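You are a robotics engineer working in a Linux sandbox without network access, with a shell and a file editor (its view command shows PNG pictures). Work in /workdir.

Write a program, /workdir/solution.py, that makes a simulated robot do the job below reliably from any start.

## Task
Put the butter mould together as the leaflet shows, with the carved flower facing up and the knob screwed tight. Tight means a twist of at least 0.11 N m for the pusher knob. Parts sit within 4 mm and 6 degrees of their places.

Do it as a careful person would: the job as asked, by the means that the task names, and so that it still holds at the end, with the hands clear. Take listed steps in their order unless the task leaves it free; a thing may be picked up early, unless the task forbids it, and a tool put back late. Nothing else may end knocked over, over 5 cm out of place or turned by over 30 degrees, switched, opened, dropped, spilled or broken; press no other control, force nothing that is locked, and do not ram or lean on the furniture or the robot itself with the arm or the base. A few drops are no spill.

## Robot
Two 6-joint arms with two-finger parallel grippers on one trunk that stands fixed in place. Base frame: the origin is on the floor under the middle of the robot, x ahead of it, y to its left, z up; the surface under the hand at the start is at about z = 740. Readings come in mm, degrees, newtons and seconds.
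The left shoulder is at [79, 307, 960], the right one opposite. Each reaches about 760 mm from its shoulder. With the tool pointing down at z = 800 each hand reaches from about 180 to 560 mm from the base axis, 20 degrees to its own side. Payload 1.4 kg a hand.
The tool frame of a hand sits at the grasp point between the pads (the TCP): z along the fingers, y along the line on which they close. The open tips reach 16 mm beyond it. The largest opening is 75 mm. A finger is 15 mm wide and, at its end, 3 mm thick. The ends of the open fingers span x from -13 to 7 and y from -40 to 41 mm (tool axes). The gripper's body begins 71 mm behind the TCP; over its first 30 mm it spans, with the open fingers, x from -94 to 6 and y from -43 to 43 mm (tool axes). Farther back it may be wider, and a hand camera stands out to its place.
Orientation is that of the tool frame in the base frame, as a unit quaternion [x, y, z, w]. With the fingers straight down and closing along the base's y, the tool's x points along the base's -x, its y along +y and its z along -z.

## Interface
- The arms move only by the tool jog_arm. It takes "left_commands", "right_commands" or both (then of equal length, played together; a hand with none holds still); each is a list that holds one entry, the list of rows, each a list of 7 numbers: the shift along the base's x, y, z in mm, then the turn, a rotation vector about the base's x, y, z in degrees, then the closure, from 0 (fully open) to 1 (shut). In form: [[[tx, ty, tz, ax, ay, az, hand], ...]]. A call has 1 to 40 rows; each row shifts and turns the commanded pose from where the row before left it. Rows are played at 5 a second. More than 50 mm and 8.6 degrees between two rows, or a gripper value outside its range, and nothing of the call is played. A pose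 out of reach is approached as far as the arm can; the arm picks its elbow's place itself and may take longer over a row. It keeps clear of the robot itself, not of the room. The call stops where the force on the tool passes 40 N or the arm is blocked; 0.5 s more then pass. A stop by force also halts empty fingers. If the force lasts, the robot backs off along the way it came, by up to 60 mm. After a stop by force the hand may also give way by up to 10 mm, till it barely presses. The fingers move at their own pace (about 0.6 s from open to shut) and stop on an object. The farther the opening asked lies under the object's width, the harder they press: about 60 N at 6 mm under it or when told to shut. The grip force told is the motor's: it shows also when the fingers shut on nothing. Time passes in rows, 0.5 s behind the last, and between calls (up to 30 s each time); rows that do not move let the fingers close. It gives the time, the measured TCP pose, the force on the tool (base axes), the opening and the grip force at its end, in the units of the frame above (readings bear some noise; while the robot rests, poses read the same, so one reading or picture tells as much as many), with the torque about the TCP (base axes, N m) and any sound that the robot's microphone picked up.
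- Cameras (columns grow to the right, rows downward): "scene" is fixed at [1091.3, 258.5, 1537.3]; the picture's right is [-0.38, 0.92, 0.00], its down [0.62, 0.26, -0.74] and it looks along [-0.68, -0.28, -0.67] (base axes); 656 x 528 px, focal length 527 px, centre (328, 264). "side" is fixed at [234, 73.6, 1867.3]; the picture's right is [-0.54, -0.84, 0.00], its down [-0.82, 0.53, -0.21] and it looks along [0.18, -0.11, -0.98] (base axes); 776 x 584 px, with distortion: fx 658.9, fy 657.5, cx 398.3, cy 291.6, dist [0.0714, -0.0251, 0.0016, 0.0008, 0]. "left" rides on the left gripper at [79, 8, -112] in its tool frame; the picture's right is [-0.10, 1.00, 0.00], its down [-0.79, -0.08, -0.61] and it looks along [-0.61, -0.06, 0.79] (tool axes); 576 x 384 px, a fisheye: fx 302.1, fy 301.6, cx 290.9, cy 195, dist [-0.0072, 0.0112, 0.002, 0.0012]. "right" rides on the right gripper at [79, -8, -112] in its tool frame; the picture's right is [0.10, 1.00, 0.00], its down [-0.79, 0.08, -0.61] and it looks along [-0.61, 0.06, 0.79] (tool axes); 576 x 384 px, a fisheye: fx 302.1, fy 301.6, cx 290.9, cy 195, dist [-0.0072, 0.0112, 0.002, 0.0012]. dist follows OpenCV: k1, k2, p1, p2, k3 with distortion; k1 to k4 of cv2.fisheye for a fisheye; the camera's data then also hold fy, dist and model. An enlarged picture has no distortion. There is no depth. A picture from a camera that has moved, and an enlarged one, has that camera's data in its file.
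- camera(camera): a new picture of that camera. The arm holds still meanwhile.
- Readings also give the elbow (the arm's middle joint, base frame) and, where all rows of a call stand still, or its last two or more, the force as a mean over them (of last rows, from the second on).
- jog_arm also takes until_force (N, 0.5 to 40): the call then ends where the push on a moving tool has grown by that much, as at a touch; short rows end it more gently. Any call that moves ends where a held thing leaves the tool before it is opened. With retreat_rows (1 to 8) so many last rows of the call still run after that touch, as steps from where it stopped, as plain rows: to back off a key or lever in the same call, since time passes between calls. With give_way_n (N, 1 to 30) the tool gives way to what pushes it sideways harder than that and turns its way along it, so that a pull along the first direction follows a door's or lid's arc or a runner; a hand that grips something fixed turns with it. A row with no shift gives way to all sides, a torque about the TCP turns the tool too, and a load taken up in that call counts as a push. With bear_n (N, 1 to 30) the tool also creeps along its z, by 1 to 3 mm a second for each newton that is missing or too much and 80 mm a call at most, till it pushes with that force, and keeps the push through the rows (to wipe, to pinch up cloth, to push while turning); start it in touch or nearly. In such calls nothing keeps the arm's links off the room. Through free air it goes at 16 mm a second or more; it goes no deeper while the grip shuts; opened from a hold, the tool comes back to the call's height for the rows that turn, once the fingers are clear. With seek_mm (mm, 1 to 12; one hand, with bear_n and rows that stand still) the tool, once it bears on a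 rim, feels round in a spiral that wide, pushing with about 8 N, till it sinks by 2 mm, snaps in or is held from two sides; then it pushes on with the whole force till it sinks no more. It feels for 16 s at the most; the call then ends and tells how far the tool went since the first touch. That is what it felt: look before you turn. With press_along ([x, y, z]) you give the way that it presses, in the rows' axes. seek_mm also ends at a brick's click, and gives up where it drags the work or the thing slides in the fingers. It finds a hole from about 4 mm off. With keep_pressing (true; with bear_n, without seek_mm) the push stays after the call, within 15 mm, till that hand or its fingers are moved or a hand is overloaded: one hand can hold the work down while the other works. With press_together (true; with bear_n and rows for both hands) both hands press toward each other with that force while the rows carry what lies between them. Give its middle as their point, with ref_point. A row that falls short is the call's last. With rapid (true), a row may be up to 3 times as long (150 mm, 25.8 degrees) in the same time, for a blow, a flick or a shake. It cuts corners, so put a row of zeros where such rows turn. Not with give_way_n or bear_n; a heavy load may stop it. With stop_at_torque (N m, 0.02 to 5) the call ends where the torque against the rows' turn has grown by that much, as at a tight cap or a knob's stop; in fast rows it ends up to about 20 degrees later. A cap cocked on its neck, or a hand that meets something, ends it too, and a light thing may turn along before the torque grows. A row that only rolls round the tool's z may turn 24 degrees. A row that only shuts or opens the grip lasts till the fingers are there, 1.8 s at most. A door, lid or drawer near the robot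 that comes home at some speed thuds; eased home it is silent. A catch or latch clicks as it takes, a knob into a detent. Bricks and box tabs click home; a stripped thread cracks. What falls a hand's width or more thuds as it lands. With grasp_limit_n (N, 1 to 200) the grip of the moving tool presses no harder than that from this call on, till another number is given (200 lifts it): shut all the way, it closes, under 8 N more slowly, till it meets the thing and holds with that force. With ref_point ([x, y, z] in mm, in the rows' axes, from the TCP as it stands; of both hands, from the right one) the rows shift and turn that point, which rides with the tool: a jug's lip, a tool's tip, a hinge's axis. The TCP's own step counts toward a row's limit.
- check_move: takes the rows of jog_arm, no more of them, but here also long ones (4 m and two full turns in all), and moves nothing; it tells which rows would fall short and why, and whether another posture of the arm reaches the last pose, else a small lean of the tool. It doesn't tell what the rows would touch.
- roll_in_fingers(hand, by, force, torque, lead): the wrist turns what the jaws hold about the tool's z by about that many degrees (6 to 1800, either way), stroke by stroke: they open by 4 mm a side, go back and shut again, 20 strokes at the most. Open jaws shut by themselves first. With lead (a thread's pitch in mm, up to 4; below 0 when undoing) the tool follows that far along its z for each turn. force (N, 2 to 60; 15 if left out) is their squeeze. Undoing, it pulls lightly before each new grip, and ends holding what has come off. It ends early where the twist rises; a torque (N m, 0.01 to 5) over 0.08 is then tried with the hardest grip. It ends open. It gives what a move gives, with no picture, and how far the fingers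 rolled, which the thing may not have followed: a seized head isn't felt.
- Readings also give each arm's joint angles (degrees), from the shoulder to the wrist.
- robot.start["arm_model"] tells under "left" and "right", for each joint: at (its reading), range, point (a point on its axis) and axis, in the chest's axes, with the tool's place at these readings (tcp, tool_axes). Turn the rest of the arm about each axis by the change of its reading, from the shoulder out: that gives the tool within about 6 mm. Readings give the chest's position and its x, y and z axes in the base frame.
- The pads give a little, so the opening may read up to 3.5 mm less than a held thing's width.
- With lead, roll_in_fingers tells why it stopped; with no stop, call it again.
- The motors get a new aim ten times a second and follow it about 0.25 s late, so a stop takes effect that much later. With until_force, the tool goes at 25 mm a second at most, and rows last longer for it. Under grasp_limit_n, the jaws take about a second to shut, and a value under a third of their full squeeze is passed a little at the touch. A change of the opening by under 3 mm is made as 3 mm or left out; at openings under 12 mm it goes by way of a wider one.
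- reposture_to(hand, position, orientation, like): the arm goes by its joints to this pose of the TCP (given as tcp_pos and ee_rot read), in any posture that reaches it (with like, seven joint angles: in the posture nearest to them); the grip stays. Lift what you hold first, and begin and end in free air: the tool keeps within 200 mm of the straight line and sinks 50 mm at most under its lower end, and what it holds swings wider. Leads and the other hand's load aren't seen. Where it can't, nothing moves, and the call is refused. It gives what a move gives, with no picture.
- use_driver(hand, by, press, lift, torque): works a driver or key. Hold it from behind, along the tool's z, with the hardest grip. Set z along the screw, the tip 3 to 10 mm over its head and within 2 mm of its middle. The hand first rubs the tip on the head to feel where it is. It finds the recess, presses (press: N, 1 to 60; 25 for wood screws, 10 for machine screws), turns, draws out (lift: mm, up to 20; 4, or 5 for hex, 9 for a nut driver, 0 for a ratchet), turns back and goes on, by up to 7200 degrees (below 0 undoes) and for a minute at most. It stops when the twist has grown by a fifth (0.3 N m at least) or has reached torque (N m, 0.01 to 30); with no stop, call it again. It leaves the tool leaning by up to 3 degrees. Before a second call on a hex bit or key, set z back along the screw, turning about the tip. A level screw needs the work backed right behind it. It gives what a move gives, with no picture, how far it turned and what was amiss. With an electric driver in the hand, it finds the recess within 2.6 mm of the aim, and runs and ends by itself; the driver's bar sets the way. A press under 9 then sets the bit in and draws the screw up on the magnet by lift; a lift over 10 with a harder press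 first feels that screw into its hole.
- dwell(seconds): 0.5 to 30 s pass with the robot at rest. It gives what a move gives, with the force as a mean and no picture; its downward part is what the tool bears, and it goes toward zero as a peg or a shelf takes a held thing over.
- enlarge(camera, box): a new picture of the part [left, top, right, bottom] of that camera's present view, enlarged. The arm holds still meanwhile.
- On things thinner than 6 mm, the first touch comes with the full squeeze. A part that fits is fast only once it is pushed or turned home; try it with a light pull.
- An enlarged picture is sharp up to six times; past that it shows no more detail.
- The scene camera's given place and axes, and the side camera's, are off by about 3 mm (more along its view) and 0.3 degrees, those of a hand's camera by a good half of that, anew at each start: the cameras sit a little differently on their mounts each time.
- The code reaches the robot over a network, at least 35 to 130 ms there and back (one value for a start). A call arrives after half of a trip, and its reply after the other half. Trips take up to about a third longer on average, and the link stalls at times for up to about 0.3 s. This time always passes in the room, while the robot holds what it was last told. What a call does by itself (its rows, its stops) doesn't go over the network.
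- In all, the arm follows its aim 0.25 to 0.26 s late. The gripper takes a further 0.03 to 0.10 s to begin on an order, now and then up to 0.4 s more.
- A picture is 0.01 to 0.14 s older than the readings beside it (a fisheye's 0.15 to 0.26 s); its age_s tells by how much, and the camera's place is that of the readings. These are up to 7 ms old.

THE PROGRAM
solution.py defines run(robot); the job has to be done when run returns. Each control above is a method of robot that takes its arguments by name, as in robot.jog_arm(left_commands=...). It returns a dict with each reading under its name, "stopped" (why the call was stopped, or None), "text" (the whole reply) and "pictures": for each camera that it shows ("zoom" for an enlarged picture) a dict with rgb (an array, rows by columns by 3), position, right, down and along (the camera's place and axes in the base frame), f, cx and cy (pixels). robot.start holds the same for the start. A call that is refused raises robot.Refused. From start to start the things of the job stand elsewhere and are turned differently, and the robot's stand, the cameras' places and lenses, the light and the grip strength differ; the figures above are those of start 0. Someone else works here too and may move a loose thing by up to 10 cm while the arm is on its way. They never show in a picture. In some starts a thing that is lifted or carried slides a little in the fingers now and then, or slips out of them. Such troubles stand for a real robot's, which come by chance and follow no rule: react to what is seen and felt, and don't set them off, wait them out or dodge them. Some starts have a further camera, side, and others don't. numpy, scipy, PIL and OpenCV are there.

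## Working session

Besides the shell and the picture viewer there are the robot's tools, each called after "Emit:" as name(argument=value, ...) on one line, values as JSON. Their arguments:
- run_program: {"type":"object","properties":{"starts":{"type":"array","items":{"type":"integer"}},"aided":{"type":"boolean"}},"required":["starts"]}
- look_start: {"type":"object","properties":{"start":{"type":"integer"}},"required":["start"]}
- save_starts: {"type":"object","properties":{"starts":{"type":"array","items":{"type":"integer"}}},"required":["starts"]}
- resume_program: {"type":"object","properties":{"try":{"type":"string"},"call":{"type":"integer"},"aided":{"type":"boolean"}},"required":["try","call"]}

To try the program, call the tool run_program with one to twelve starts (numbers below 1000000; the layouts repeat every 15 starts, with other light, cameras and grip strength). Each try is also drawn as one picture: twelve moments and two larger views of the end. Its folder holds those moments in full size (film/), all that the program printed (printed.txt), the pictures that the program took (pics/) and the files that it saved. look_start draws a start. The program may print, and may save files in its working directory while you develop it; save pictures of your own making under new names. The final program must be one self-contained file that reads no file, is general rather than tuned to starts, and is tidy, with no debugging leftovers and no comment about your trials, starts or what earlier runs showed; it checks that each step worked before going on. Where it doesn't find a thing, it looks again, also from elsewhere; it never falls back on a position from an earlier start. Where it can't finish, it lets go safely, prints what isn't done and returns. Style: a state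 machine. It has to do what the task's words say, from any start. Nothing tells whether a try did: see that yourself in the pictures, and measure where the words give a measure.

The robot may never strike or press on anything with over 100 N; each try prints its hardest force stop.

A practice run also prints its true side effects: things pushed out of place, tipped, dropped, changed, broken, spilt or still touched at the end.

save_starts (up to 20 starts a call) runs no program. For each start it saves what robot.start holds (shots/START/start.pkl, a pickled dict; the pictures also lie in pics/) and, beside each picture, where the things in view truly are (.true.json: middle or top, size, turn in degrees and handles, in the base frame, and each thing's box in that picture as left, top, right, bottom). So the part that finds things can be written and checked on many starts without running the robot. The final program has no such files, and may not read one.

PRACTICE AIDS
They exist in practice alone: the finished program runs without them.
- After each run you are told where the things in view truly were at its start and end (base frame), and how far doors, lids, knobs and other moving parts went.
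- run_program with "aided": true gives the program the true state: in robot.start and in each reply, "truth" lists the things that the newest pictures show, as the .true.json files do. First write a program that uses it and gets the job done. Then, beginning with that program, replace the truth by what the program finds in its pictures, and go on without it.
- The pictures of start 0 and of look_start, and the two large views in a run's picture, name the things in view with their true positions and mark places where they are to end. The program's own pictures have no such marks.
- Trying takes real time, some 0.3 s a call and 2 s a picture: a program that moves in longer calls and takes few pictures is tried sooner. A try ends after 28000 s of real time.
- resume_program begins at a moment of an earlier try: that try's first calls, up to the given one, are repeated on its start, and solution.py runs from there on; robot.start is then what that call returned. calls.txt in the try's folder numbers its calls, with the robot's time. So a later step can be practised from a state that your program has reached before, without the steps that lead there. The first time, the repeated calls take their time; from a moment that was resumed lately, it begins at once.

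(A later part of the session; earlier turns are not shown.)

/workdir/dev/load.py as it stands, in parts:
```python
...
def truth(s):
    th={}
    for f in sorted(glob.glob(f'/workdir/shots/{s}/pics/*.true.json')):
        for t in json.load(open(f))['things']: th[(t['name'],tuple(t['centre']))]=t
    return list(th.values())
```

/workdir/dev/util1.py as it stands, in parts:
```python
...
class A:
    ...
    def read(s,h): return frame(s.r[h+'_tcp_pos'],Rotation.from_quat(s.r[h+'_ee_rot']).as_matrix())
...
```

```bash
cd /workdir && cat src/e_search.py src/f_robot.py src/g_world.py
```

```text
# ---------------------------------------------------------------- searching the table

class Sweep:
    """A view's edges and colours laid out over a stretch of the table, at many heights, to search for shapes in."""

    CELL, RISE, TILE, RIM = 3.0, 4.0, 40, 76            # mm, mm, cells, cells
    FLOOR = TABLE + MAT[2] / 2

    def __init__(self, view, low, high, height=104.0):
        self.view, self.low = view, np.asarray(low, float)
        self.counts = np.ceil((high - self.low) / self.CELL).astype(int)
        self.tiles = np.ceil(self.counts / self.TILE).astype(int)
        ticks = [lo + self.CELL * np.arange(-self.RIM, n * self.TILE + self.RIM) for lo, n in zip(self.low, self.tiles)]
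        grid = np.stack(np.meshgrid(*ticks, [self.FLOOR], indexing='ij'), -1)[:, :, 0]
        depth = view.project(np.r_[(self.low + high) / 2, TABLE])[1]
        cell = int(np.clip(round(2.2 * view.f / depth), 1, 8))
        edges = view.layers(cell)
        edges = np.clip(edges - 0.6 * edges.mean(0), 0, 1)
        colours = view.colours()[::cell, ::cell]
        maps = np.dstack([*edges, colours])
        maps = (255 * np.pad(maps, ((0, 0), (0, 0), (0, 1)))).astype(np.uint8)
        levels = []
        for rise in np.arange(0, height + self.RISE, self.RISE):
            uv = (view.project(grid + rise * UP)[0] / cell).astype(np.float32)
            fours = [cv2.remap(np.ascontiguousarray(maps[..., k:k + 4]), uv, None, cv2.INTER_LINEAR,
                               borderValue=(50,) * 4) for k in range(0, maps.shape[2], 4)]
            levels.append(np.dstack(fours).transpose(2, 0, 1).copy())
        self.windows = np.lib.stride_tricks.sliding_window_view(np.array(levels), (self.TILE,) * 2, axis=(2, 3))

    def _mean(self, places, layers, weights, tile):
        cells = np.round(places[:, :2] / self.CELL).astype(int) + self.RIM + self.TILE * tile
        levels = np.clip(np.round(places[:, 2] / self.RISE).astype(int), 0, len(self.windows) - 1)
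        return np.tensordot((weights / weights.sum() / 255).astype(np.float32), self.windows[levels, layers, cells[:, 0], cells[:, 1]], 1)

    def candidates(self, kind, rest, period, count):
        """The likeliest places of a kind of thing that lies as rest says, turned about the upright: (score, pose)."""
        view, eye = self.view, self.view.camera.pose[:3, 3]
        radius = np.linalg.norm(apply(rest, kind.corners)[:, :2], axis=1).max()
        yaws = np.linspace(0, period, max(1, round(np.radians(period) * radius / 8)), endpoint=False)
        best = np.zeros((2, *(self.tiles * self.TILE)))
        for tile in map(np.array, np.ndindex(*self.tiles)):
            centre = np.r_[self.low + (tile + 0.5) * self.TILE * self.CELL, self.FLOOR]
            if not view.inside(view.project(centre)[0], -view.size.min() / 3):
                continue
            patch = best[(slice(None), *(slice(k * self.TILE, (k + 1) * self.TILE) for k in tile))]
            for yaw in yaws:
                T = spin(0, 0, yaw) @ rest
                places, tangents, weights, skin = kind.aspect(apply(inv(T), eye - centre))
                places = apply(T, places)
                along = np.diff(view.project(np.array([places, places + tangents @ T[:3, :3].T]) + centre)[0], axis=0)[0]
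                layers = np.round(np.arctan2(-along[:, 0], along[:, 1]) * view.BINS / np.pi).astype(int) % view.BINS
                score = self._mean(places, layers, weights, tile)
                score *= 0.5 + 0.5 * self._mean(apply(T, skin), view.BINS + kind.colour, np.ones(len(skin)), tile)
                patch[1][score > patch[0]] = yaw
                np.maximum(patch[0], score, out=patch[0])
        scores, found = best[0, :self.counts[0], :self.counts[1]], []
        for _ in range(count):
            i, j = np.unravel_index(scores.argmax(), scores.shape)
            found.append((scores[i, j], flat(*(self.low + self.CELL * vec(i, j)), self.FLOOR, best[1, i, j]) @ rest))
            scores[max(i - 5, 0):i + 6, max(j - 5, 0):j + 6] = 0
        return found


# ---------------------------------------------------------------- arms and cameras

def camera_pose(picture):
    u, _, vt = np.linalg.svd(np.c_[picture['right'], picture['down'], picture['along']])
    return frame(picture['position'], u @ vt)


class Arm:
    """One arm. Poses given to it are true ones; it keeps learning how its readings differ from the truth."""

    FRICTION = vec(0.06, 0.18, 0.14, 0.2, 0.24, 0.33)      # degrees by which each joint trails its command
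    ERRORS = np.r_[[0.7, 0.8, 0.8, 1.5, 1.5, 2.0], [0.8] * 4, [1.5] * 3, [1.0] * 3, [2.0] * 3]
    PLAY = vec(0.9, 0.9, 0.9, 0.2, 0.2, 0.2)              # error that no posture explains
    JITTER = vec(0.4, 0.4, 0.4, 0.15, 0.15, 0.15)         # error that is new after every move

    def __init__(self, robot, name, belief):
        self.robot, self.name, self.belief = robot, name, belief
        start = robot.start
        self.linkage = Linkage(start['arm_model'][name], frame(start['chest position']))
        self.read = self._reading(start)
        self.errors = belief.add(Numbers(len(self.ERRORS)), self.ERRORS)
        self.tool = belief.add(Node(self.read, shape=PALM), self.PLAY)
        self.slopes = self._slopes(self.read)
        belief.derive(self.tool, self.PLAY, [(self.errors, self.slopes)])
        self.fingers = {side: belief.add(Node(np.eye(4), self.tool, shape), [0] * 6) for side, shape in FINGERS.items()}
        self.links = Node(np.eye(4), shape=Shape())
        self.trail = np.zeros(6)            # the way each joint last moved
        self.opening = WIDEST               # as ordered
        self.load = None
        self._follow(start)

    def _reading(self, reply):
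        return frame(reply[self.name + '_tcp_pos'], Rotation.from_quat(reply[self.name + '_ee_rot']).as_matrix())

    def _slopes(self, read):
        """The tool's error for each of the arm's errors: joint offsets, joint sag, tool offsets and a shift."""
        T, points, axes = self.linkage.forward(self.linkage.inverse(read)[0])
        joints = np.c_[np.radians(np.cross(axes, T[:3, 3] - points)), axes].T
        weight = (np.cross(apply(T, (-44, 0, -110)) - points, -UP) * axes).sum(1) / 300
        return np.c_[joints, (joints * weight)[:, 1:5], np.kron(np.eye(2), T[:3, :3]), np.eye(6, 3)]

    def _follow(self, reply):
        """Carry the belief over to a new reading."""
        read = self._reading(reply)
        slopes = self._slopes(read)
        way = offset(read, self.read)
        kept = np.exp(-np.linalg.norm(way[:3]) / 400 - np.linalg.norm(way[3:]) / 120)
        change = slopes - kept * self.slopes
        self.tool.value = nudged(read, kept * offset(self.tool.value, self.read) + change @ self.errors.value)
        self.belief.derive(self.tool, np.hypot(self.PLAY * np.sqrt(1 - kept ** 2), self.JITTER),
                           [(self.tool, kept * np.eye(6)), (self.errors, change)])
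        self.read, self.slopes, self.reply = read, slopes, reply
        self.width = reply[self.name + '_width']
        for side, finger in self.fingers.items():
            finger.value = frame((0, side * self.width / 2, 0))
            self.belief.derive(finger, (0.15, 0.3, 0.15, 0.1, 0.1, 0.1))
        self.links.shape.solids = self.rods(self.joints())

    def rods(self, q):
        T, points, _ = self.linkage.forward(q)
        return [Rod(a, b, 50.0) for a, b in zip(points[1:], [*points[2:], apply(T, (-44, 0, -150))])]

    def joints(self):
        return self.linkage.inverse(self.read)[0]

    def reading_for(self, T):
        """What the arm would read with its tool truly at T."""
        way = offset(T, self.tool.value)
        kept = np.exp(-np.linalg.norm(way[:3]) / 400 - np.linalg.norm(way[3:]) / 120)
        error = offset(self.tool.value, self.read)
        guess = nudged(T, -error)
        return nudged(T, -kept * error - (self._slopes(guess) - kept * self.slopes) @ self.errors.value)

    def room(self, T):
        """Degrees left to the nearest joint limit with the tool at about T."""
        return self.linkage.inverse(nudged(T, -offset(self.tool.value, self.read)))[1]

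    def _row(self, step):
        return [*map(float, step), float(np.clip(1 - self.opening / WIDEST, 0, 1))]

    def jog(self, steps, **options):
        """Play steps of the commanded pose. Returns why the arm stopped short, if it did."""
        for first in range(0, len(steps), 40):
            rows = [self._row(step) for step in steps[first:first + 40]]
            reply = self.robot.jog_arm(**{self.name + '_commands': [rows]}, **options)
            self._follow(reply)
            if reply['stopped']:
                return reply['stopped']
        return None

    def glide(self, poses, **options):
        """Pass through true tool poses, one a row, making up for the joints' friction, and come to rest."""
        q = self.joints()
        aim = self.linkage.forward(q + self.FRICTION * self.trail)[0]
        steps = []
        for T in poses:
            goal = self.linkage.inverse(self.reading_for(T))[0]
            self.trail = np.where(np.abs(goal - q) > 0.02, np.sign(goal - q), self.trail)
            q, last = goal, aim
            aim = self.linkage.forward(q + self.FRICTION * self.trail)[0]
            step = offset(aim, last)
            pieces = int(np.ceil(max(np.linalg.norm(step[:3]) / 48, np.linalg.norm(step[3:]) / 8.4, 1e-9)))
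            steps += [step / pieces] * pieces
        return self.jog(steps + [np.zeros(6)] * 2, **options)

    def slide(self, T, pace=25.0, **options):
        """Go straight to a true tool pose, by about pace mm a row."""
        start = self.tool.value
        way = offset(T, start)
        rows = int(np.ceil(max(np.linalg.norm(way[:3]), 5 * np.linalg.norm(way[3:]), 1e-9) / pace))
        return self.glide([nudged(start, way * (k + 1) / rows) for k in range(rows)], **options)

    def set_fingers(self, opening, **options):
        self.opening = opening
        return self.jog([np.zeros(6)] * 4, **options)


class Camera:
    """A fixed camera, or one that rides on an arm."""

    def __init__(self, robot, name, belief, arm=None):
        self.robot, self.name, self.arm = robot, name, arm
        self.lens = robot.start['pictures'][name]
        pose = camera_pose(self.lens)
        if arm:
            self.node = belief.add(Node(inv(arm.read) @ pose, arm.tool), [1.8] * 3 + [0.25] * 3)
        else:
            self.node = belief.add(Node(pose), [3.5] * 3 + [0.35] * 3)

    def pixels(self, slopes):
        """Where rays (x / z, y / z) lie in the plain picture."""
        lens = self.lens
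        K = np.array([[lens['f'], 0, lens['cx']], [0, lens.get('fy', lens['f']), lens['cy']], [0, 0, 1]], float)
        rays, still = np.c_[slopes, np.ones(len(slopes))], np.zeros(3)
        if lens.get('model') == 'fisheye':
            return cv2.fisheye.projectPoints(rays[None], still, still, K, np.array(lens['dist'], float))[0][0]
        return cv2.projectPoints(rays, still, still, K, np.array(lens.get('dist', np.zeros(5)), float))[0][:, 0]

    def box(self, points):
        """The part of the plain picture whose enlargement shows the points; None if they are out of view."""
        x = apply(inv(self.node.pose), points)
        slopes = np.clip(x[:, :2] / np.maximum(x[:, 2:], 1.0), -1.3, 1.3)
        low, high = slopes.min(0), slopes.max(0)
        size = vec(*self.lens['rgb'].shape[1::-1])
        if self.arm:
            # The enlargement is the square round the box: a flat box gives a better hold on its height.
            middle = np.clip((low + high) / 2, (-0.9, -0.6), (0.9, 0.6))
            half = np.clip(np.maximum(high - middle, middle - low).max() * 1.08, 0.2, 1.1)
            (left, row), (right, other_row) = self.pixels(middle + [(-half, 0), (half, 0)])
            corners = np.array([(left, (row + other_row) / 2 - 8), (right, (row + other_row) / 2 + 8)])
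        else:
            uv = self.pixels(slopes)
            low, high = np.maximum(uv.min(0), 0), np.minimum(uv.max(0), size)
            if (high - low).min() < 8:
                return None
            half = size * np.clip(((high - low + 8) / size).max(), 1 / 6, 1) / 2
            middle = np.clip((low + high) / 2, half, size - half)
            corners = np.array([middle - half, middle + half])
        corners = np.clip(np.round(corners), 0, size).astype(int)
        return corners.ravel().tolist() if (corners[1] - corners[0]).min() >= 8 else None

    def view(self, points, covers):
        box = self.box(points)
        if box is None:
            return None
        return View(self.robot.enlarge(camera=self.name, box=box)['pictures']['zoom'], self.node, covers)


# ---------------------------------------------------------------- what is where

class Thing(Node):
    """A part or a mat. Its parent is a tool while it is held, and the base board once it is fitted."""

    def __init__(self, kind, pose):
        super().__init__(pose, shape=kind.shape)
        self.kind = kind

    def box(self, margin=0.0):
        """Corners of the box round it, in the base frame."""
        x, y, z = self.kind.size
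        x, y = x / 2 + margin, y / 2 + margin
        return apply(self.pose, [(a, b, c) for a in (-x, x) for b in (-y, y) for c in (-margin, z + margin)])


def fixture(pose, *solids):
    node = Node(pose, shape=Shape())
    node.shape.solids = list(solids)
    return node


class World:
    """The robot's picture of itself and of the things on the table."""

    SEEN = 0.5                                            # least support for a shape to count as seen
    RESTING = vec(8, 8, 0.2, 0.1, 0.1, 6)                 # doubts about a thing that lies flat,
    LEANING = vec(8, 8, 4, 6, 6, 6)                       # one that may lean on an edge,
    GRIPPED = vec(2, 0.3, 2, 0.8, 2.5, 0.8)               # and one in the fingers (tool axes)
    SLIPPED = vec(6, 1, 6, 2, 7, 2)
    FITTED = vec(0.5, 0.5, 0.5, 0.4, 0.4, 0.4)

    def __init__(self, robot):
        self.robot, self.belief = robot, Belief()
        self.arms = [Arm(robot, name, self.belief) for name in ('right', 'left')]
        for arm in self.arms:
            arm.camera = Camera(robot, arm.name, self.belief, arm)
        self.fixed_cameras = [Camera(robot, name, self.belief) for name in ('scene', 'side')
                              if name in robot.start['pictures']]
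        self.things = []
        self.fixtures = [fixture(np.eye(4), block((-100, 140), (-450, 450), (TABLE, TABLE + 100)))]

    def of_kind(self, kind):
        return [thing for thing in self.things if thing.kind is kind]

    @property
    def base(self):
        return self.of_kind(BASE)[0]

    def family(self, root):
        return [root] + [thing for thing in self.things if thing.parent is root]

    def add(self, kind, pose, doubt):
        self.things.append(self.belief.add(Thing(kind, pose), doubt))
        return self.things[-1]

    def attach(self, thing, parent, doubt, pose=None):
        """Give a thing a new parent (None: the table), and start afresh with its pose."""
        pose = thing.pose if pose is None else pose
        thing.parent, thing.value = parent, inv(parent.pose) @ pose if parent else pose
        self.belief.derive(thing, doubt)

    def covers(self):
        return self.things + [node for arm in self.arms for node in (arm.tool, arm.links, *arm.fingers.values())]

    def lock(self, view, root, stray=None):
        """Fit a thing, with all that is fitted on it, to a view. stray: how far it may have moved unnoticed.

        Returns how well the picture bears it out; None if it is hidden there.
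        """
        belief = self.belief
        nodes = root if isinstance(root, list) else self.family(root)
        if sum(trace.weights.sum() for trace in traces_of(view, nodes)) < 14:
            return None
        before, results = belief.save(), []
        for doubt in (None,) if stray is None else (None, stray):
            belief.restore(before)
            if doubt is not None:
                belief.loosen(nodes[0], doubt)
            prior = belief.save()
            for hint in seek(belief, traces_of(view, nodes)) or [None]:
                surprise = fit(belief, view, nodes, hint)
                found = support(traces_of(view, nodes))
                results.append((found - 0.04 * (doubt is not None) - 0.0015 * surprise ** 2, found, belief.save(), doubt is not None, surprise))
                belief.restore(prior)
        score, found, after, loose, surprise = max(results, key=lambda result: result[0])
        belief.restore(after if score > self.SEEN else before)
        self.last = (loose, surprise, [round(r[1], 2) for r in results])
        return score

    def stray(self, thing):
        if thing.parent is None:
            return vec(10, 10, 0.3, 0.3, 0.3, 5)
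        return self.SLIPPED

    def look(self, cameras, things, points=None):
        """Look at things with these cameras. Returns for each thing its best support, 0 if it didn't show."""
        points = np.vstack([thing.box(8) for thing in things]) if points is None else points
        best = dict.fromkeys(things, 0.0)
        for camera in cameras:
            view = camera.view(points, self.covers())
            if view is None:
                continue
            if camera.arm:
                self.lock(view, list(camera.arm.fingers.values()))
            for thing in things:
                best[thing] = max(best[thing], self.lock(view, thing, self.stray(thing)) or 0.0)
        return best
```

```bash
cd /workdir && cat src/h_plan.py; for f in build load calls debug mock plancheck sv exp1; do echo "#### $f"; cat dev/$f.py; done
```

```text
# ---------------------------------------------------------------- planning grips and ways

class Grip:
    """A way to hold a part: the tool's pose in the part's frame, and the width between the fingers."""

    def __init__(self, pose, width, cost):
        self.pose, self.width, self.cost = pose, width, cost

    @property
    def wide(self):
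        return min(self.width + 18, WIDEST)

    @property
    def loose(self):
        return self.width + 7


def pinch(yaw, tilt, shift, tip_height):
    """Tool pose over a part, tilted about the line of closing, with the lowest finger corner at a height."""
    T = spin(0, 0, yaw) @ DOWN @ spin(0, tilt, 0)
    lowest = apply(T, [(FINGER_FRONT, 0, 16), (-8, 0, 16)])[:, 2].min()
    pad = apply(T, (-1, 0, 6))
    return frame((shift - pad[0], -pad[1], tip_height - lowest)) @ T


def grips_of(kind):
    tilts = (0, -10, 10, -20, 20, -28, 28, -35, 35)
    if kind in (PUSHER, KNOB):
        width, tip = (22, 32) if kind is PUSHER else (42, 11)
        return [Grip(pinch(yaw, tilt, 0, tip), width, abs(tilt) / 12) for yaw in range(0, 360, 15) for tilt in tilts]
    tips, shifts = {PLATE: ((4,), (0, 10, 18, 26, 34)), SIDE: ((30,), (0, 12, 24, 36)),
                    END: ((36, 42), (0, 5, 10, 15)), TIE: ((3,), (0, 8, 16))}[kind]
    return [Grip(pinch(yaw, tilt, shift, tip), kind.size[1], abs(tilt) / 20 + abs(shift) / 25 + (tip - tips[0]) / 15)
            for yaw in (0, 180) for tilt in tilts for tip in tips for shift in {*shifts, *(-s for s in shifts)}]


GRIPS = {kind: grips_of(kind) for kind in set(LEAFLET)}


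def gap(points, nodes, limit=40.0):
    """The distance from the points to the nearest of the nodes' solids, up to a limit."""
    low, high = points.min(0), points.max(0)
    for node in nodes:
        pose, own = node.pose, None
        for solid in node.shape.solids:
            middle = apply(pose, solid.middle)
            if np.linalg.norm(middle - np.clip(middle, low, high)) < solid.radius + limit:
                own = apply(inv(pose), points) if own is None else own
                near = own[((own - solid.middle) ** 2).sum(1) < (solid.radius + limit) ** 2]
                limit = min(limit, solid.distance(near).min(initial=limit))
    return limit


class Move:
    """A part's trip in one grip: to its seat, or to a free spot from where another grip can take it."""

    def __init__(self, arm, grip, goal, seated):
        self.arm, self.grip, self.goal, self.seated = arm, grip, goal, seated


class Planner:
    ROOM = 3.0                              # degrees to keep from the joints' limits
    HOVER = 45.0                            # a grip is taken and left by a straight way of this length
    RESTAGING = 2.5                         # the cost of putting a part down and taking it anew

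    def __init__(self, world):
        self.world = world

    def obstacles(self, *leaving):
        return [node for node in self.world.things + self.world.fixtures if node not in leaving]

    def reach_cost(self, arm, T, rise):
        """The cost of working at T and up to rise over it; infinite out of reach."""
        room = min(arm.room(T), arm.room(raised(T, rise)))
        return np.inf if room < self.ROOM else 3 * max(0.0, 1 - room / 18) ** 2

    def crowd_cost(self, part, pose, T, opening):
        """The cost of the hand's nearness to things, at T and on its way up, with the part at this pose."""
        points = apply(T, hand_points(opening))
        if points[:, 2].min() < TABLE + 2 or gap(points, [Node(pose, shape=part.shape)], 3) < 2:
            return np.inf
        others = self.obstacles(part)
        mats = self.world.of_kind(MATS)
        if gap(points, mats, 3) < 1.5:
            return np.inf
        others = [node for node in others if node not in mats]
        least = min(gap(points + (0, 0, rise), others, 12) for rise in (0, 15, 35))
        return np.inf if least < 2 else (12 - least) ** 2 / 50

    def cheapest(self, options, crowding):
        """The best of (cost, option) pairs after crowding(option), which is slow to work out, is added."""
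        best = (np.inf, None)
        for cost, option in sorted(options, key=lambda pair: pair[0]):
            if cost >= best[0]:
                break
            best = min(best, (cost + crowding(option), option), key=lambda pair: pair[0])
        return best

    def plan(self, part, seats, may_restage=True):
        """The next move that brings a part nearer to one of the seats (poses in the base board's frame)."""
        world, kind = self.world, part.kind
        known = {}

        def crowd(pose, grip, opening):
            key = (pose.tobytes(), grip, opening)
            if key not in known:
                known[key] = self.crowd_cost(part, pose, pose @ grip.pose, opening)
            return known[key]

        holds = [(arm, grip) for arm in world.arms for grip in GRIPS[kind]]
        picks = {(arm, grip): self.reach_cost(arm, part.pose @ grip.pose, self.HOVER) for arm, grip in holds}
        goals = [goal for seat in seats for goal in (
            kind.twins(seat) if kind.period else [seat @ spin(0, 0, yaw) for yaw in range(0, 360, 30)])]
        ends = []
        for arm, grip in holds:
            if kind is not KNOB or tilt_of(grip.pose @ DOWN) < 1:
                for goal in goals:
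                    cost = grip.cost + self.reach_cost(arm, world.base.pose @ goal @ grip.pose, kind.entry + 15)
                    if cost < np.inf:
                        ends.append((cost, Move(arm, grip, goal, True)))

        def at_seat(move):
            return crowd(world.base.pose @ move.goal, move.grip, move.grip.loose)

        def at_pick(move):
            return crowd(part.pose, move.grip, move.grip.wide)

        direct = self.cheapest([(cost + picks[m.arm, m.grip], m) for cost, m in ends], lambda m: at_seat(m) + at_pick(m))
        last_cost, last = self.cheapest(ends, at_seat)
        if last is None or not may_restage or direct[0] < last_cost + self.RESTAGING:
            return direct[1]
        options = []
        firsts = sorted((pair for pair in holds if picks[pair] < np.inf), key=lambda pair: picks[pair] + pair[1].cost)
        firsts = [pair for pair in firsts if crowd(part.pose, pair[1], pair[1].wide) < np.inf][:12]
        for spot_cost, spot in self.spots(part):
            cost = min(self.reach_cost(last.arm, twin @ last.grip.pose, self.HOVER) for twin in kind.twins(spot))
            for arm, grip in firsts if cost < np.inf else ():
                total = spot_cost + cost + 0.5 * grip.cost + picks[arm, grip]
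                options.append((total + self.reach_cost(arm, spot @ grip.pose, self.HOVER), Move(arm, grip, spot, False)))

        def restaging(move):
            again = min(crowd(twin, last.grip, last.grip.wide) + self.reach_cost(last.arm, twin @ last.grip.pose, self.HOVER)
                        for twin in kind.twins(move.goal))
            return at_pick(move) + crowd(move.goal, move.grip, move.grip.wide) + again

        staged = self.cheapest(options, restaging)
        return staged[1] if staged[0] + last_cost + self.RESTAGING < direct[0] else direct[1]

    def spots(self, part):
        """Free places on the bare table near the robot, as (cost, pose) pairs."""
        others = self.obstacles(part)
        found = []
        for x in range(240, 401, 40):
            for y in range(-240, 241, 40):
                for yaw in range(0, 360, 30):
                    pose = flat(x, y, TABLE, yaw)
                    free = gap(apply(pose, part.kind.points[::3]), others, 50)
                    if free > 20:
                        found.append(((50 - free) / 40 + np.hypot(x - 310, y) / 250, pose))
        return sorted(found, key=lambda pair: pair[0])[:120]

    def outlook(self, arm, point):
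        """A tool pose high over the table from which the hand's camera sees a point past the fingers."""
        bearing = np.degrees(np.arctan2(*(point - arm.linkage.foot)[1::-1]))
        options = []
        for tilt in (0, 10, 20, 30):
            for distance in (360, 320):
                T = spin(0, 0, bearing) @ DOWN @ spin(0, -tilt, 0)
                T = frame(point - apply(T, arm.camera.node.value[:3, 3] + distance * unit(vec(-0.22, 0, 1)))) @ T
                if T[2, 3] > TABLE + 165:
                    options.append((tilt / 20 + (360 - distance) / 80 + self.reach_cost(arm, T, 0), T))
        return min(options, key=lambda pair: pair[0])

    def aloft(self, arm, T, height):
        """T raised to a height, and drawn in toward the shoulder as far as the reach needs it."""
        T = raised(T, max(0.0, height - T[2, 3]))
        inward = unit(np.r_[arm.linkage.foot[:2] - T[:2, 3], 0])
        for pull in range(0, 200, 10):
            if arm.room(frame(inward * pull) @ T) >= self.ROOM - 1:
                return frame(inward * pull) @ T
        return None

    def route(self, arm, goal):
        """Poses, one a row, that lead the hand and its load up, across and down to a goal; None if there are none."""
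        start, error = arm.tool.value, offset(arm.tool.value, arm.read)
        points = hand_points(arm.opening)
        if arm.load:
            points = np.vstack([points, apply(arm.load.value, arm.load.kind.points)])
        other = next(a for a in self.world.arms if a is not arm)
        things = self.obstacles(arm.load)

        def clearance(T):
            placed = apply(T, points)
            return min(gap(placed, things, 25), placed[:, 2].min() - TABLE, gap(placed[::5], [other.tool, other.links], 60) - 25)

        def swing(A, B):
            qa, qb = (arm.linkage.inverse(nudged(T, -error))[0] for T in (A, B))
            count = 2 + int(np.abs(qb - qa).max() / 2.0)
            return [nudged(arm.linkage.forward(q)[0], error) for q in np.linspace(qa, qb, count)]

        def line(A, B):
            way = offset(B, A)
            return [nudged(A, way * share) for share in np.linspace(0, 1, 2 + int(np.linalg.norm(way[:3]) / 10))]

        ends = clearance(start), clearance(goal)
        for height in np.arange(min(start[2, 3], goal[2, 3]), TABLE + 330, 20):
            up, down = self.aloft(arm, start, height), self.aloft(arm, goal, height)
            if up is None or down is None:
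                continue
            path = line(start, up) + swing(up, down) + line(down, goal)
            gone = np.r_[0, np.cumsum([np.linalg.norm(offset(a, b) * (1, 1, 1, 2, 2, 2)) for a, b in zip(path, path[1:])])]
            needs = np.minimum(18, np.minimum(min(ends[0], 4) - 2 + gone / 6, min(ends[1], 4) - 2 + (gone[-1] - gone) / 6))
            if all(clearance(path[k]) >= needs[k] for k in np.argsort(np.abs(gone - gone[-1] / 2))):
                return self.paced(path, 30.0 if arm.load else 42.0)
        return None

    @staticmethod
    def paced(path, pace):
        """Poses along a path, one a row, with a soft start and stop."""
        steps = [offset(b, a) for a, b in zip(path, path[1:])]
        rows = np.r_[0, np.cumsum([max(np.linalg.norm(s[:3]) / pace, np.linalg.norm(s[3:]) / 7.5, 1e-6) for s in steps])]
        count = int(np.ceil(rows[-1])) + 2
        speeds = np.minimum(1, np.minimum(np.arange(count) + 0.7, count - np.arange(count) - 0.6) / 2)
        poses = []
        for mark in np.cumsum(speeds) / speeds.sum() * rows[-1]:
            k = min(np.searchsorted(rows, mark), len(steps)) - 1
            poses.append(nudged(path[k], steps[k] * (mark - rows[k]) / (rows[k + 1] - rows[k])))
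        return poses
#### build
# python3 dev/build.py [tail files...]  -> solution.py
import glob,sys
s=''.join(open(f).read() for f in sorted(glob.glob('/workdir/src/*.py')))
for f in sys.argv[1:]: s+='\n\n'+open(f).read()
open('/workdir/solution.py','w').write(s)
compile(s,'solution.py','exec')
#### load
import glob,os,pickle,json,sys,numpy as np
np.set_printoptions(precision=2,suppress=True,linewidth=200)
for _f in sorted(glob.glob('/workdir/src/*.py')):
    exec(compile(open(_f).read(),_f,'exec'))
exec(open('/workdir/dev/mont.py').read().split("if __name__")[0])
def start(s): return pickle.load(open(f'/workdir/shots/{s}/start.pkl','rb'))
def truth(s):
    th={}
    for f in sorted(glob.glob(f'/workdir/shots/{s}/pics/*.true.json')):
        for t in json.load(open(f))['things']: th[(t['name'],tuple(t['centre']))]=t
    return list(th.values())
#### calls
def load_calls(run):
    import glob
    f=open(glob.glob(f'/workdir/runs/{run}*')[0]+'/calls.pkl','rb'); out=[]
    while True:
        try: out.append(pickle.load(f))
        except EOFError: return out
def reading(r,h): return frame(r[h+'_tcp_pos'],Rotation.from_quat(r[h+'_ee_rot']).as_matrix())
#### debug
import pickle,time,os
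np.set_printoptions(precision=1,suppress=True,linewidth=200)
NAMES={'butter mould base':BASE,'carved flower plate':PLATE,'grooved side board':SIDE,'end board':END,'tie bar':TIE,'butter pusher':PUSHER,'pusher knob':KNOB,'mould parts board':MATS,'mould fittings board':MATS}
def true_pose(t):
    k=NAMES[t['name']]
    T=flat(t['centre'][0],t['centre'][1],t['centre'][2]-t['size'][2]/2,t['yaw']+(90 if k in(END,TIE) else 0))
    if k is MATS: T[2,3]=740
    return T
LOGF=open('log.txt','w')
def log(*a): print(*a,file=LOGF,flush=True)
class Rec:
    def __init__(s,robot):
        s.robot=robot; s.Refused=robot.Refused; s.start=robot.start; s.n=0; s.f=open('calls.pkl','wb'); s.truth={}; s.t0=time.time(); s.keep('start',{},s.start)
    def keep(s,name,kw,r):
        pickle.dump((name,kw,r),s.f); s.f.flush()
        if 'truth' in r: s.last_truth=r['truth']
    def __getattr__(s,name):
        def call(**kw):
            s.n+=1
            r=getattr(s.robot,name)(**kw); s.keep(name,kw,r)
            if name not in('enlarge','camera'):
                h=kw.get('hand') or ('left' if 'left_commands' in kw else 'right')
                rows=kw.get(h+'_commands',[[]])[0]
                extra=[l for l in r['text'].split('\n') if not l.startswith(('clock','left','right','chest'))]
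                log('   #%d %s %s %d rows %s'%(s.n,name,h[0],len(rows),np.sum(rows,0)[:6] if rows else ''),{k:v for k,v in kw.items() if 'commands' not in k} or '','t',r.get('clock'),'p',r.get(h+'_tcp_pos'),'F',r.get(h+'_force'),'w',r.get(h+'_width'),r.get(h+'_finger_force'),r['stopped'] or '',' '.join(extra)[:400])
            return r
        return call
def overlay(view,nodes):
    im=np.clip(view.rgb[...,::-1]*1.2,0,255).astype(np.uint8).copy()
    for t in traces_of(view,nodes):
        for uv,h in zip(t.uv,t.hits()):
            cv2.circle(im,tuple(np.round(uv*16).astype(int)),14,(0,255,0) if h>0.35 else (255,0,255),-1,cv2.LINE_AA,4)
    return im
def p6(T): return np.r_[T[:3,3],turn_of(T[:3,:3])]
_lock=World.lock
def lock(self,view,root,stray=None):
    node=root[0] if isinstance(root,list) else root
    before=node.value; self.last=None; t0=time.time()
    s=_lock(self,view,root,stray)
    cam=[c.name for c in self.fixed_cameras+[a.camera for a in self.arms] if c.node is view.camera][0]
    if not isinstance(root,list):
        log('     @%d %-5s %-12s'%(self.robot.n,cam,root.kind.name),'none' if s is None else '%.2f'%s,self.last and (self.last[0],round(self.last[1],1),self.last[2]),'d',offset(node.value,before),'%.1fs'%(time.time()-t0))
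    else: view.fs=s
    view.drawn=getattr(view,'drawn',[])+(root if isinstance(root,list) else self.family(root))
    os.makedirs('ov',exist_ok=True)
    cv2.imwrite('ov/%03d_%s.jpg'%(self.robot.n,cam),overlay(view,view.drawn),[cv2.IMWRITE_JPEG_QUALITY,90])
    return s
World.lock=lock
def seed(world):
    for t in world.robot.start['truth']:
        if t['name'] in NAMES:
            T=true_pose(t)
            if t['tilt']: T[2,3]=745
            world.add(NAMES[t['name']],T,vec(2,2,3,5,5,2) if t['tilt'] else vec(1.5,1.5,.2,.1,.1,1))
#### mock
# kinematic stand-in for planning checks only
exec(open('/workdir/dev/load.py').read())
import time
NAMES={'butter mould base':BASE,'carved flower plate':PLATE,'grooved side board':SIDE,'end board':END,'tie bar':TIE,'butter pusher':PUSHER,'pusher knob':KNOB,'mould parts board':MATS,'mould fittings board':MATS}
def true_pose(t):
    k=NAMES[t['name']]
    return flat(t['centre'][0],t['centre'][1],t['centre'][2]-t['size'][2]/2,t['yaw']+(90 if k in(END,TIE) else 0))
class Mock:
    def __init__(s,n): s.start=start(n)
def mock_world(n):
    w=World(Mock(n))
    for t in truth(n):
        if t['name'] in NAMES:
            T=true_pose(t)
            if NAMES[t['name']] is MATS: T[2,3]=740
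            if t['tilt']: T[2,3]=749
            w.add(NAMES[t['name']],T,w.RESTING)
    return w
def gdesc(g):
    R=g.pose[:3,:3]; return 'yaw%4.0f tilt%3.0f sh%4.0f z%3.0f'%(yaw_of(g.pose),np.degrees(np.arcsin(R[2,0])),apply(g.pose,(-1,0,6))[0],g.pose[2,3])
#### plancheck
exec(open('/workdir/dev/mock.py').read())
for n in map(int,sys.argv[1:]):
    w=mock_world(n); P=Planner(w); print('--- layout',n,w.base.pose[:2,3],round(yaw_of(w.base.pose)))
    free={k:list(k.seats) for k in LEAFLET}
    for kind in LEAFLET:
        part=[t for t in w.of_kind(kind) if t.parent is None][0]
        for leg in range(3):
            t0=time.time(); m=P.plan(part,free[kind]); dt=time.time()-t0
            if m is None: print(kind.name,'NO PLAN',part.pose[:3,3],round(dt,1)); goal=free[kind][0]; break
            goal=m.goal; T=(w.base.pose@goal if m.seated else goal)
            print('%-12s %-5s %s -> %s %s  crowd %.1f %.1f  %.1fs'%(kind.name,m.arm.name,gdesc(m.grip),'seat' if m.seated else 'spot',np.r_[goal[:2,3],yaw_of(goal)].round(),P.crowd_cost(part,part.pose,part.pose@m.grip.pose,m.grip.wide),P.crowd_cost(part,T,T@m.grip.pose,m.grip.loose),dt))
            if m.seated: break
            part.value=goal
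        w.attach(part,w.base,w.FITTED,w.base.pose@goal)
        free[kind]=[s for s in free[kind] if np.linalg.norm(s[:3,3]-goal[:3,3])>1]
#### sv
exec(open('/workdir/dev/mock.py').read()); exec(open('/workdir/dev/calls.py').read())
RUNS=['009_start%d'%s for s in(15,16,17,18,19,20,22,23,25,29)]
class Replay:
    class Refused(Exception): pass
    def __init__(s,run): s.C=load_calls(run); s.start=s.C[0][2]; s.n=0
def views_of(run):
    """yields (world, camera, view) for each picture of a recorded run, with the arms' state following the replies"""
    R=Replay(run); w=World(R); cams={c.name:c for c in w.fixed_cameras+[a.camera for a in w.arms]}
    for name,kw,r in R.C[1:]:
        R.n+=1
        if name=='jog_arm':
            [a for a in w.arms if a.name+'_commands' in kw][0]._follow(r)
        elif name=='enlarge':
            yield w,cams[kw['camera']],View(r['pictures']['zoom'],cams[kw['camera']].node,w.covers()),r
def true_things(run):
    return [(NAMES[t['name']],true_pose(t) if NAMES[t['name']] is not MATS else flat(*t['centre'][:2],740,t['yaw']),t['tilt']) for t in truth(int(run.split('start')[1])) if t['name'] in NAMES]
#### exp1
def misfit(w,part,goal): return offset(inv(w.base.pose)@part.pose,goal)
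def travel(w,P,arm,T):
    path=P.route(arm,T)
    if path is None: log('NO ROUTE'); raise RuntimeError('no route')
    arm.glide(path); log('  arrived, err',offset(arm.tool.value,T))
def park(w,P,arm):
    s=1 if arm.name=='left' else -1
    travel(w,P,arm,flat(230,s*470,1000,s*45)@DOWN)
def pick(w,P,part,m):
    arm=m.arm; arm.opening=m.grip.wide
    travel(w,P,arm,P.aloft(arm,part.pose@m.grip.pose,part.pose[2,3]+part.kind.size[2]+80))
    if w.look([arm.camera],[part])[part]<0.5: raise RuntimeError('not seen')
    travel(w,P,arm,raised(part.pose@m.grip.pose,part.kind.size[2]+24-m.grip.pose[2,3]))
    w.look([arm.camera],[part])
    T=part.pose@m.grip.pose
    log('  before descent',offset(arm.tool.value,T),'calib',offset(arm.tool.value,arm.read),'mount',arm.camera.node.value[:3,3])
    arm.slide(T,12)
    w.look([arm.camera],[part]); log('  at grasp',offset(arm.tool.value,part.pose@m.grip.pose))
    arm.set_fingers(0)
    L=inv(arm.tool.pose)@part.pose; L0=inv(m.grip.pose)
    w.attach(part,arm.tool,w.GRIPPED,arm.tool.pose@L0); arm.load=part
    arm.slide(raised(arm.tool.value,25),12)
    w.look([arm.camera]+w.fixed_cameras,[part]); log('  in hand',offset(part.value,L0))
def release(w,P,part,m):
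    arm=m.arm
    arm.set_fingers(m.grip.loose); arm.load=None
    if m.seated: w.attach(part,w.base,vec(1,1,2,1,1,1))
    else: w.attach(part,None,w.RESTING,m.goal)
    arm.slide(raised(arm.tool.value,45),12)
    w.look([arm.camera]+w.fixed_cameras,[w.base if m.seated else part])
    log('  released',offset(part.value,m.goal))
def stage(w,P,part,m):
    arm=m.arm
    travel(w,P,arm,raised(m.goal,20)@inv(part.value))
    w.look([arm.camera],[part])
    arm.slide(raised(m.goal,-2)@inv(part.value),6)
    release(w,P,part,m)
def insert(w,P,part,m):
    arm=m.arm; kind=part.kind; cams=[arm.camera]+w.fixed_cameras
    aim=lambda h: w.base.pose@raised(m.goal,h)@inv(part.value)
    def see(h):
        w.belief.loosen(part,(.3,.05,.3,.1,.3,.1)); w.belief.loosen(w.base,(.3,.3,0,0,0,.2))
        pts=np.vstack([part.box(8),apply(w.base.pose@m.goal,kind.corners)])
        for c in cams:
            w.look([c],[part,w.base],pts); log('  misfit h=%g %-5s'%(h,c.name),misfit(w,part,raised(m.goal,h)))
        return misfit(w,part,raised(m.goal,h))
    travel(w,P,arm,aim(kind.entry+20)); see(kind.entry+20)
    for k in range(4):
        arm.slide(aim(kind.entry+4),8); e=see(kind.entry+4)
        if np.abs(e[:2]).max()<0.5 and np.abs(e[3:]).max()<0.5: break
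    hs=[h for h in (kind.entry-6,kind.entry-25,kind.entry-50) if h>3]+[-1]
    for h in hs:
        arm.slide(aim(h),5,until_force=25)
        w.belief.loosen(w.base,(1,1,.2,.1,.1,.5))
        e=see(h)
        if e[2]>5: log('BLOCKED'); raise RuntimeError('blocked')
    if kind is KNOB: return
    release(w,P,part,m)
def run(robot):
    w=World(Rec(robot)); P=Planner(w); seed(w)
    log(robot.start['text'][:10], os.getcwd(), os.path.exists('/workdir/dev/load.py'))
    free={k:list(k.seats) for k in LEAFLET}
    last=None
    for a in w.arms: park(w,P,a)
    for t in [w.base]+w.things[1:3]: w.look(w.fixed_cameras,[t])
    for kind in LEAFLET:
        for leg in range(3):
            for part in [t for t in w.of_kind(kind) if t.parent is None]:
                m=P.plan(part,free[kind])
                if m: break
            if m is None: log('no plan'); break
            log('=====',kind.name,m.arm.name,m.seated,p6(m.grip.pose),p6(m.goal),'real',round(time.time()-w.robot.t0))
            if last and last is not m.arm: park(w,P,last)
            last=m.arm
            pick(w,P,part,m)
            if m.seated:
                insert(w,P,part,m); free[kind]=[s for s in free[kind] if np.linalg.norm(s[:3,3]-m.goal[:3,3])>1]; break
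            stage(w,P,part,m)
```

View /workdir/start0/pics/000_scene.png

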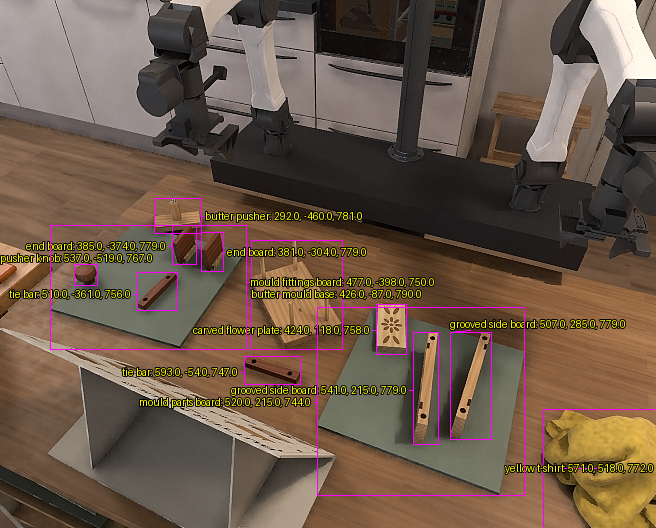

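```bash
cd /workdir && ls runs; ls runs/009_start15 runs/009_start15/* | head -60; cat dev/exp2.py dev/exp3.py; cat dev/mont.py; python3 - <<'E'
exec(open('/workdir/dev/mock.py').read())
for t in truth(0): print({k:v for k,v in t.items() if k!='box'})
E
```

```text
002_start1
003_start1
005_start1
006_start0
007_start0
008_start0
008_start1
008_start2
009_start15
009_start16
009_start17
009_start18
009_start19
009_start20
009_start22
009_start23
009_start25
009_start29
runs/009_start15/calls.pkl
runs/009_start15/calls.txt
runs/009_start15/film.png
runs/009_start15/log.txt
runs/009_start15/printed.txt
runs/009_start15/solution.py

runs/009_start15:
calls.pkl
calls.txt
film
film.png
log.txt
pics
printed.txt
solution.py

runs/009_start15/film:
00_0s.png
01_0s.png
02_7s.png
03_7s.png
04_7s.png
05_7s.png
06_14s.png
07_14s.png
08_14s.png
09_14s.png
10_18s.png
11_18s.png

runs/009_start15/pics:
000_left.json
000_left.png
000_right.json
000_right.png
000_scene.json
000_scene.png
000_side.json
000_side.png
004_zoom.json
004_zoom.png
005_zoom.json
005_zoom.png
006_zoom.json
006_zoom.png
007_zoom.json
007_zoom.png
008_zoom.json
008_zoom.png
009_zoom.json
009_zoom.png
010_zoom.json
010_zoom.png
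011_zoom.json
011_zoom.png
013_zoom.json
013_zoom.png
016_zoom.json
016_zoom.png
def run(robot):
    w=World(Rec(robot)); rng=np.random.default_rng(int(robot.start['left_tcp_pos'][0]*10))
    cmd={a:a.read for a in w.arms}
    def go(qs,hold=2,rows=None):
        q0={a:a.linkage.inverse(cmd[a])[0] for a in w.arms}
        n=rows or int(max(np.abs(qs[a]-q0[a]).max() for a in w.arms)/3)+1
        kw={}
        for a in w.arms:
            R=[]
            for q in np.linspace(q0[a],qs[a],n+1)[1:]:
                T=a.linkage.forward(q)[0]; R.append([*map(float,offset(T,cmd[a])),0.5]); cmd[a]=T
            kw[a.name+'_commands']=[R+[[0,0,0,0,0,0,.5]]*hold]
        w.robot.jog_arm(**kw)
    for r,z,tilt,yaw in [(300,930,0,0),(400,910,0,40),(470,900,0,-40),(510,890,0,0),(540,900,20,0),(600,900,30,0),(430,900,-20,60),(350,900,20,-60)]:
        qs={}
        for a in w.arms:
            s=1 if a.name=='left' else -1
            T=flat(60,s*300,0,-s*10)@flat(r,0,z,yaw)@DOWN@spin(0,-tilt,0)
            qs[a],room=a.linkage.inverse(T); log(r,qs[a],room)
        go(qs)
        for k in range(11):
            size=(2.0,2.0,1.5,1.5,1.2,1.0,.5,.3,.2,2.5,0)[k]
            q2={a:a.linkage.inverse(cmd[a])[0] for a in w.arms}
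            for a in w.arms:
                sg=np.where(np.abs(q2[a]-qs[a])>1.5,-np.sign(q2[a]-qs[a]),rng.choice([-1,1],6)); q2[a]=q2[a]+sg*size
            go(q2,rows=2 if size else 6)
def run(robot):
    w=World(Rec(robot)); P=Planner(w)
    for a in w.arms:
        s=1 if a.name=='left' else -1
        a.glide(P.route(a,flat(130,s*520,1000,s*70)@DOWN))
    box=lambda x0,x1,y0,y1:np.array([(x,y,z) for x in(x0,x1) for y in(y0,y1) for z in(740,840)],float)
    for c in w.fixed_cameras:
        c.view(box(180,760,-700,480),[])
        for y in(280,-110,-500): c.view(box(200,740,y-250,y+250),[])
    for a,pts in zip(w.arms,([(540,-420,750),(400,-120,750)],[(540,200,750)])):
        for p in pts:
            cost,T=P.outlook(a,vec(*p)); log(cost,p6(T)); a.opening=np.random.choice([20,40,75])
            a.glide(P.route(a,T)); a.camera.view(box(p[0]-160,p[0]+160,p[1]-170,p[1]+170)*(1,1,0)+(0,0,760),[])
        a.camera.view(apply(a.tool.pose,[(7,y,z) for y in(-50,50) for z in(20,-25)]),[])
import cv2,numpy as np,sys
def mont(ims,out,cols=3,scale=1.0,labels=None):
    ims=[cv2.imread(i) if isinstance(i,str) else i for i in ims]
    H=max(i.shape[0] for i in ims); W=max(i.shape[1] for i in ims)
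    rows=(len(ims)+cols-1)//cols
    M=np.zeros((rows*H,min(cols,len(ims))*W,3),np.uint8)
    for k,i in enumerate(ims):
        y,x=k//cols*H,k%cols*W
        M[y:y+i.shape[0],x:x+i.shape[1]]=i
        if labels: cv2.putText(M,str(labels[k]),(x+4,y+16),0,0.55/min(scale,1),(0,255,255),1 if scale>0.7 else 2)
    if scale!=1: M=cv2.resize(M,None,fx=scale,fy=scale,interpolation=cv2.INTER_AREA if scale<1 else cv2.INTER_CUBIC)
    cv2.imwrite(out,M)
if __name__=='__main__':
    fs=sys.argv[4:]
    mont(fs,sys.argv[1],int(sys.argv[2]),float(sys.argv[3]),[f.split('/')[-1][:-4] for f in fs])
{'name': 'butter mould base', 'centre': [426.0, -87.0, 790.0], 'size': [200.0, 120.0, 101.0], 'yaw': -133.0, 'tilt': 0, 'foot_top_z': [740.0, 841.0]}
{'name': 'carved flower plate', 'centre': [424.0, 118.0, 758.0], 'size': [107.0, 53.0, 18.0], 'yaw': -163.0, 'tilt': 0, 'foot_top_z': [749.0, 767.0]}
{'name': 'grooved side board', 'centre': [507.0, 285.0, 779.0], 'size': [188.0, 16.0, 60.0], 'yaw': -2.0, 'tilt': 0, 'foot_top_z': [749.0, 809.0]}
{'name': 'end board', 'centre': [381.0, -304.0, 779.0], 'size': [12.0, 65.0, 60.0], 'yaw': -87.0, 'tilt': 0, 'foot_top_z': [749.0, 809.0]}
{'name': 'tie bar', 'centre': [593.0, -54.0, 747.0], 'size': [18.0, 104.0, 14.0], 'yaw': 1.0, 'tilt': 0, 'foot_top_z': [740.0, 754.0]}
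{'name': 'grooved side board', 'centre': [541.0, 215.0, 779.0], 'size': [188.0, 16.0, 60.0], 'yaw': -171.0, 'tilt': 0, 'foot_top_z': [749.0, 809.0]}
{'name': 'end board', 'centre': [385.0, -374.0, 779.0], 'size': [12.0, 65.0, 60.0], 'yaw': -87.0, 'tilt': 0, 'foot_top_z': [749.0, 809.0]}
{'name': 'tie bar', 'centre': [510.0, -361.0, 756.0], 'size': [18.0, 104.0, 14.0], 'yaw': -94.0, 'tilt': 0, 'foot_top_z': [749.0, 763.0]}
{'name': 'butter pusher', 'centre': [292.0, -460.0, 781.0], 'size': [107.0, 53.0, 72.0], 'yaw': 128.0, 'tilt': 6, 'foot_top_z': [740.0, 822.0]}
{'name': 'pusher knob', 'centre': [537.0, -519.0, 767.0], 'size': [42.0, 42.0, 36.0], 'yaw': 47.0, 'tilt': 0, 'foot_top_z': [749.0, 785.0]}
{'name': 'mould fittings board', 'centre': [477.0, -398.0, 750.0], 'size': [300.0, 290.0, 21.0], 'yaw': -87.0, 'tilt': 0, 'foot_top_z': [740.0, 761.0]}
{'name': 'yellow t-shirt', 'centre': [571.0, 518.0, 772.0], 'corners': [[688.0, 565.0, 748.0], [615.0, 617.0, 742.0], [471.0, 447.0, 744.0], [520.0, 417.0, 744.0]], 'top_z': 851.0, 'own_corners': [[575.0, 439.0, 741.0], [567.0, 511.0, 741.0], [669.0, 567.0, 741.0], [494.0, 463.0, 741.0]], 'lies_open': 0.21, 'neck': [593.0, 602.0, 745.0]}
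{'name': 'mould parts board', 'centre': [520.0, 215.0, 744.0], 'size': [300.0, 290.0, 9.0], 'yaw': -90.0, 'tilt': 0, 'foot_top_z': [740.0, 749.0]}
```

```bash
cd /workdir && ls runs/009_start15/pics/*.png | tr '\n' ' '; python3 dev/mont.py /tmp/m.png 2 1.0 runs/009_start15/pics/013_zoom.png runs/009_start17/pics/0{09,13}_zoom.png runs/009_start15/pics/017_zoom.png 2>&1; ls runs/009_start17/pics/*.png | xargs -n1 basename | tr '\n' ' '
```

```text
runs/009_start15/pics/000_left.png runs/009_start15/pics/000_right.png runs/009_start15/pics/000_scene.png runs/009_start15/pics/000_side.png runs/009_start15/pics/004_zoom.png runs/009_start15/pics/005_zoom.png runs/009_start15/pics/006_zoom.png runs/009_start15/pics/007_zoom.png runs/009_start15/pics/008_zoom.png runs/009_start15/pics/009_zoom.png runs/009_start15/pics/010_zoom.png runs/009_start15/pics/011_zoom.png runs/009_start15/pics/013_zoom.png runs/009_start15/pics/016_zoom.png runs/009_start15/pics/017_zoom.png runs/009_start15/pics/019_zoom.png runs/009_start15/pics/020_zoom.png 000_left.png 000_right.png 000_scene.png 000_side.png 004_zoom.png 005_zoom.png 006_zoom.png 007_zoom.png 008_zoom.png 009_zoom.png 010_zoom.png 011_zoom.png 013_zoom.png 016_zoom.png 017_zoom.png 019_zoom.png 020_zoom.png 
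```

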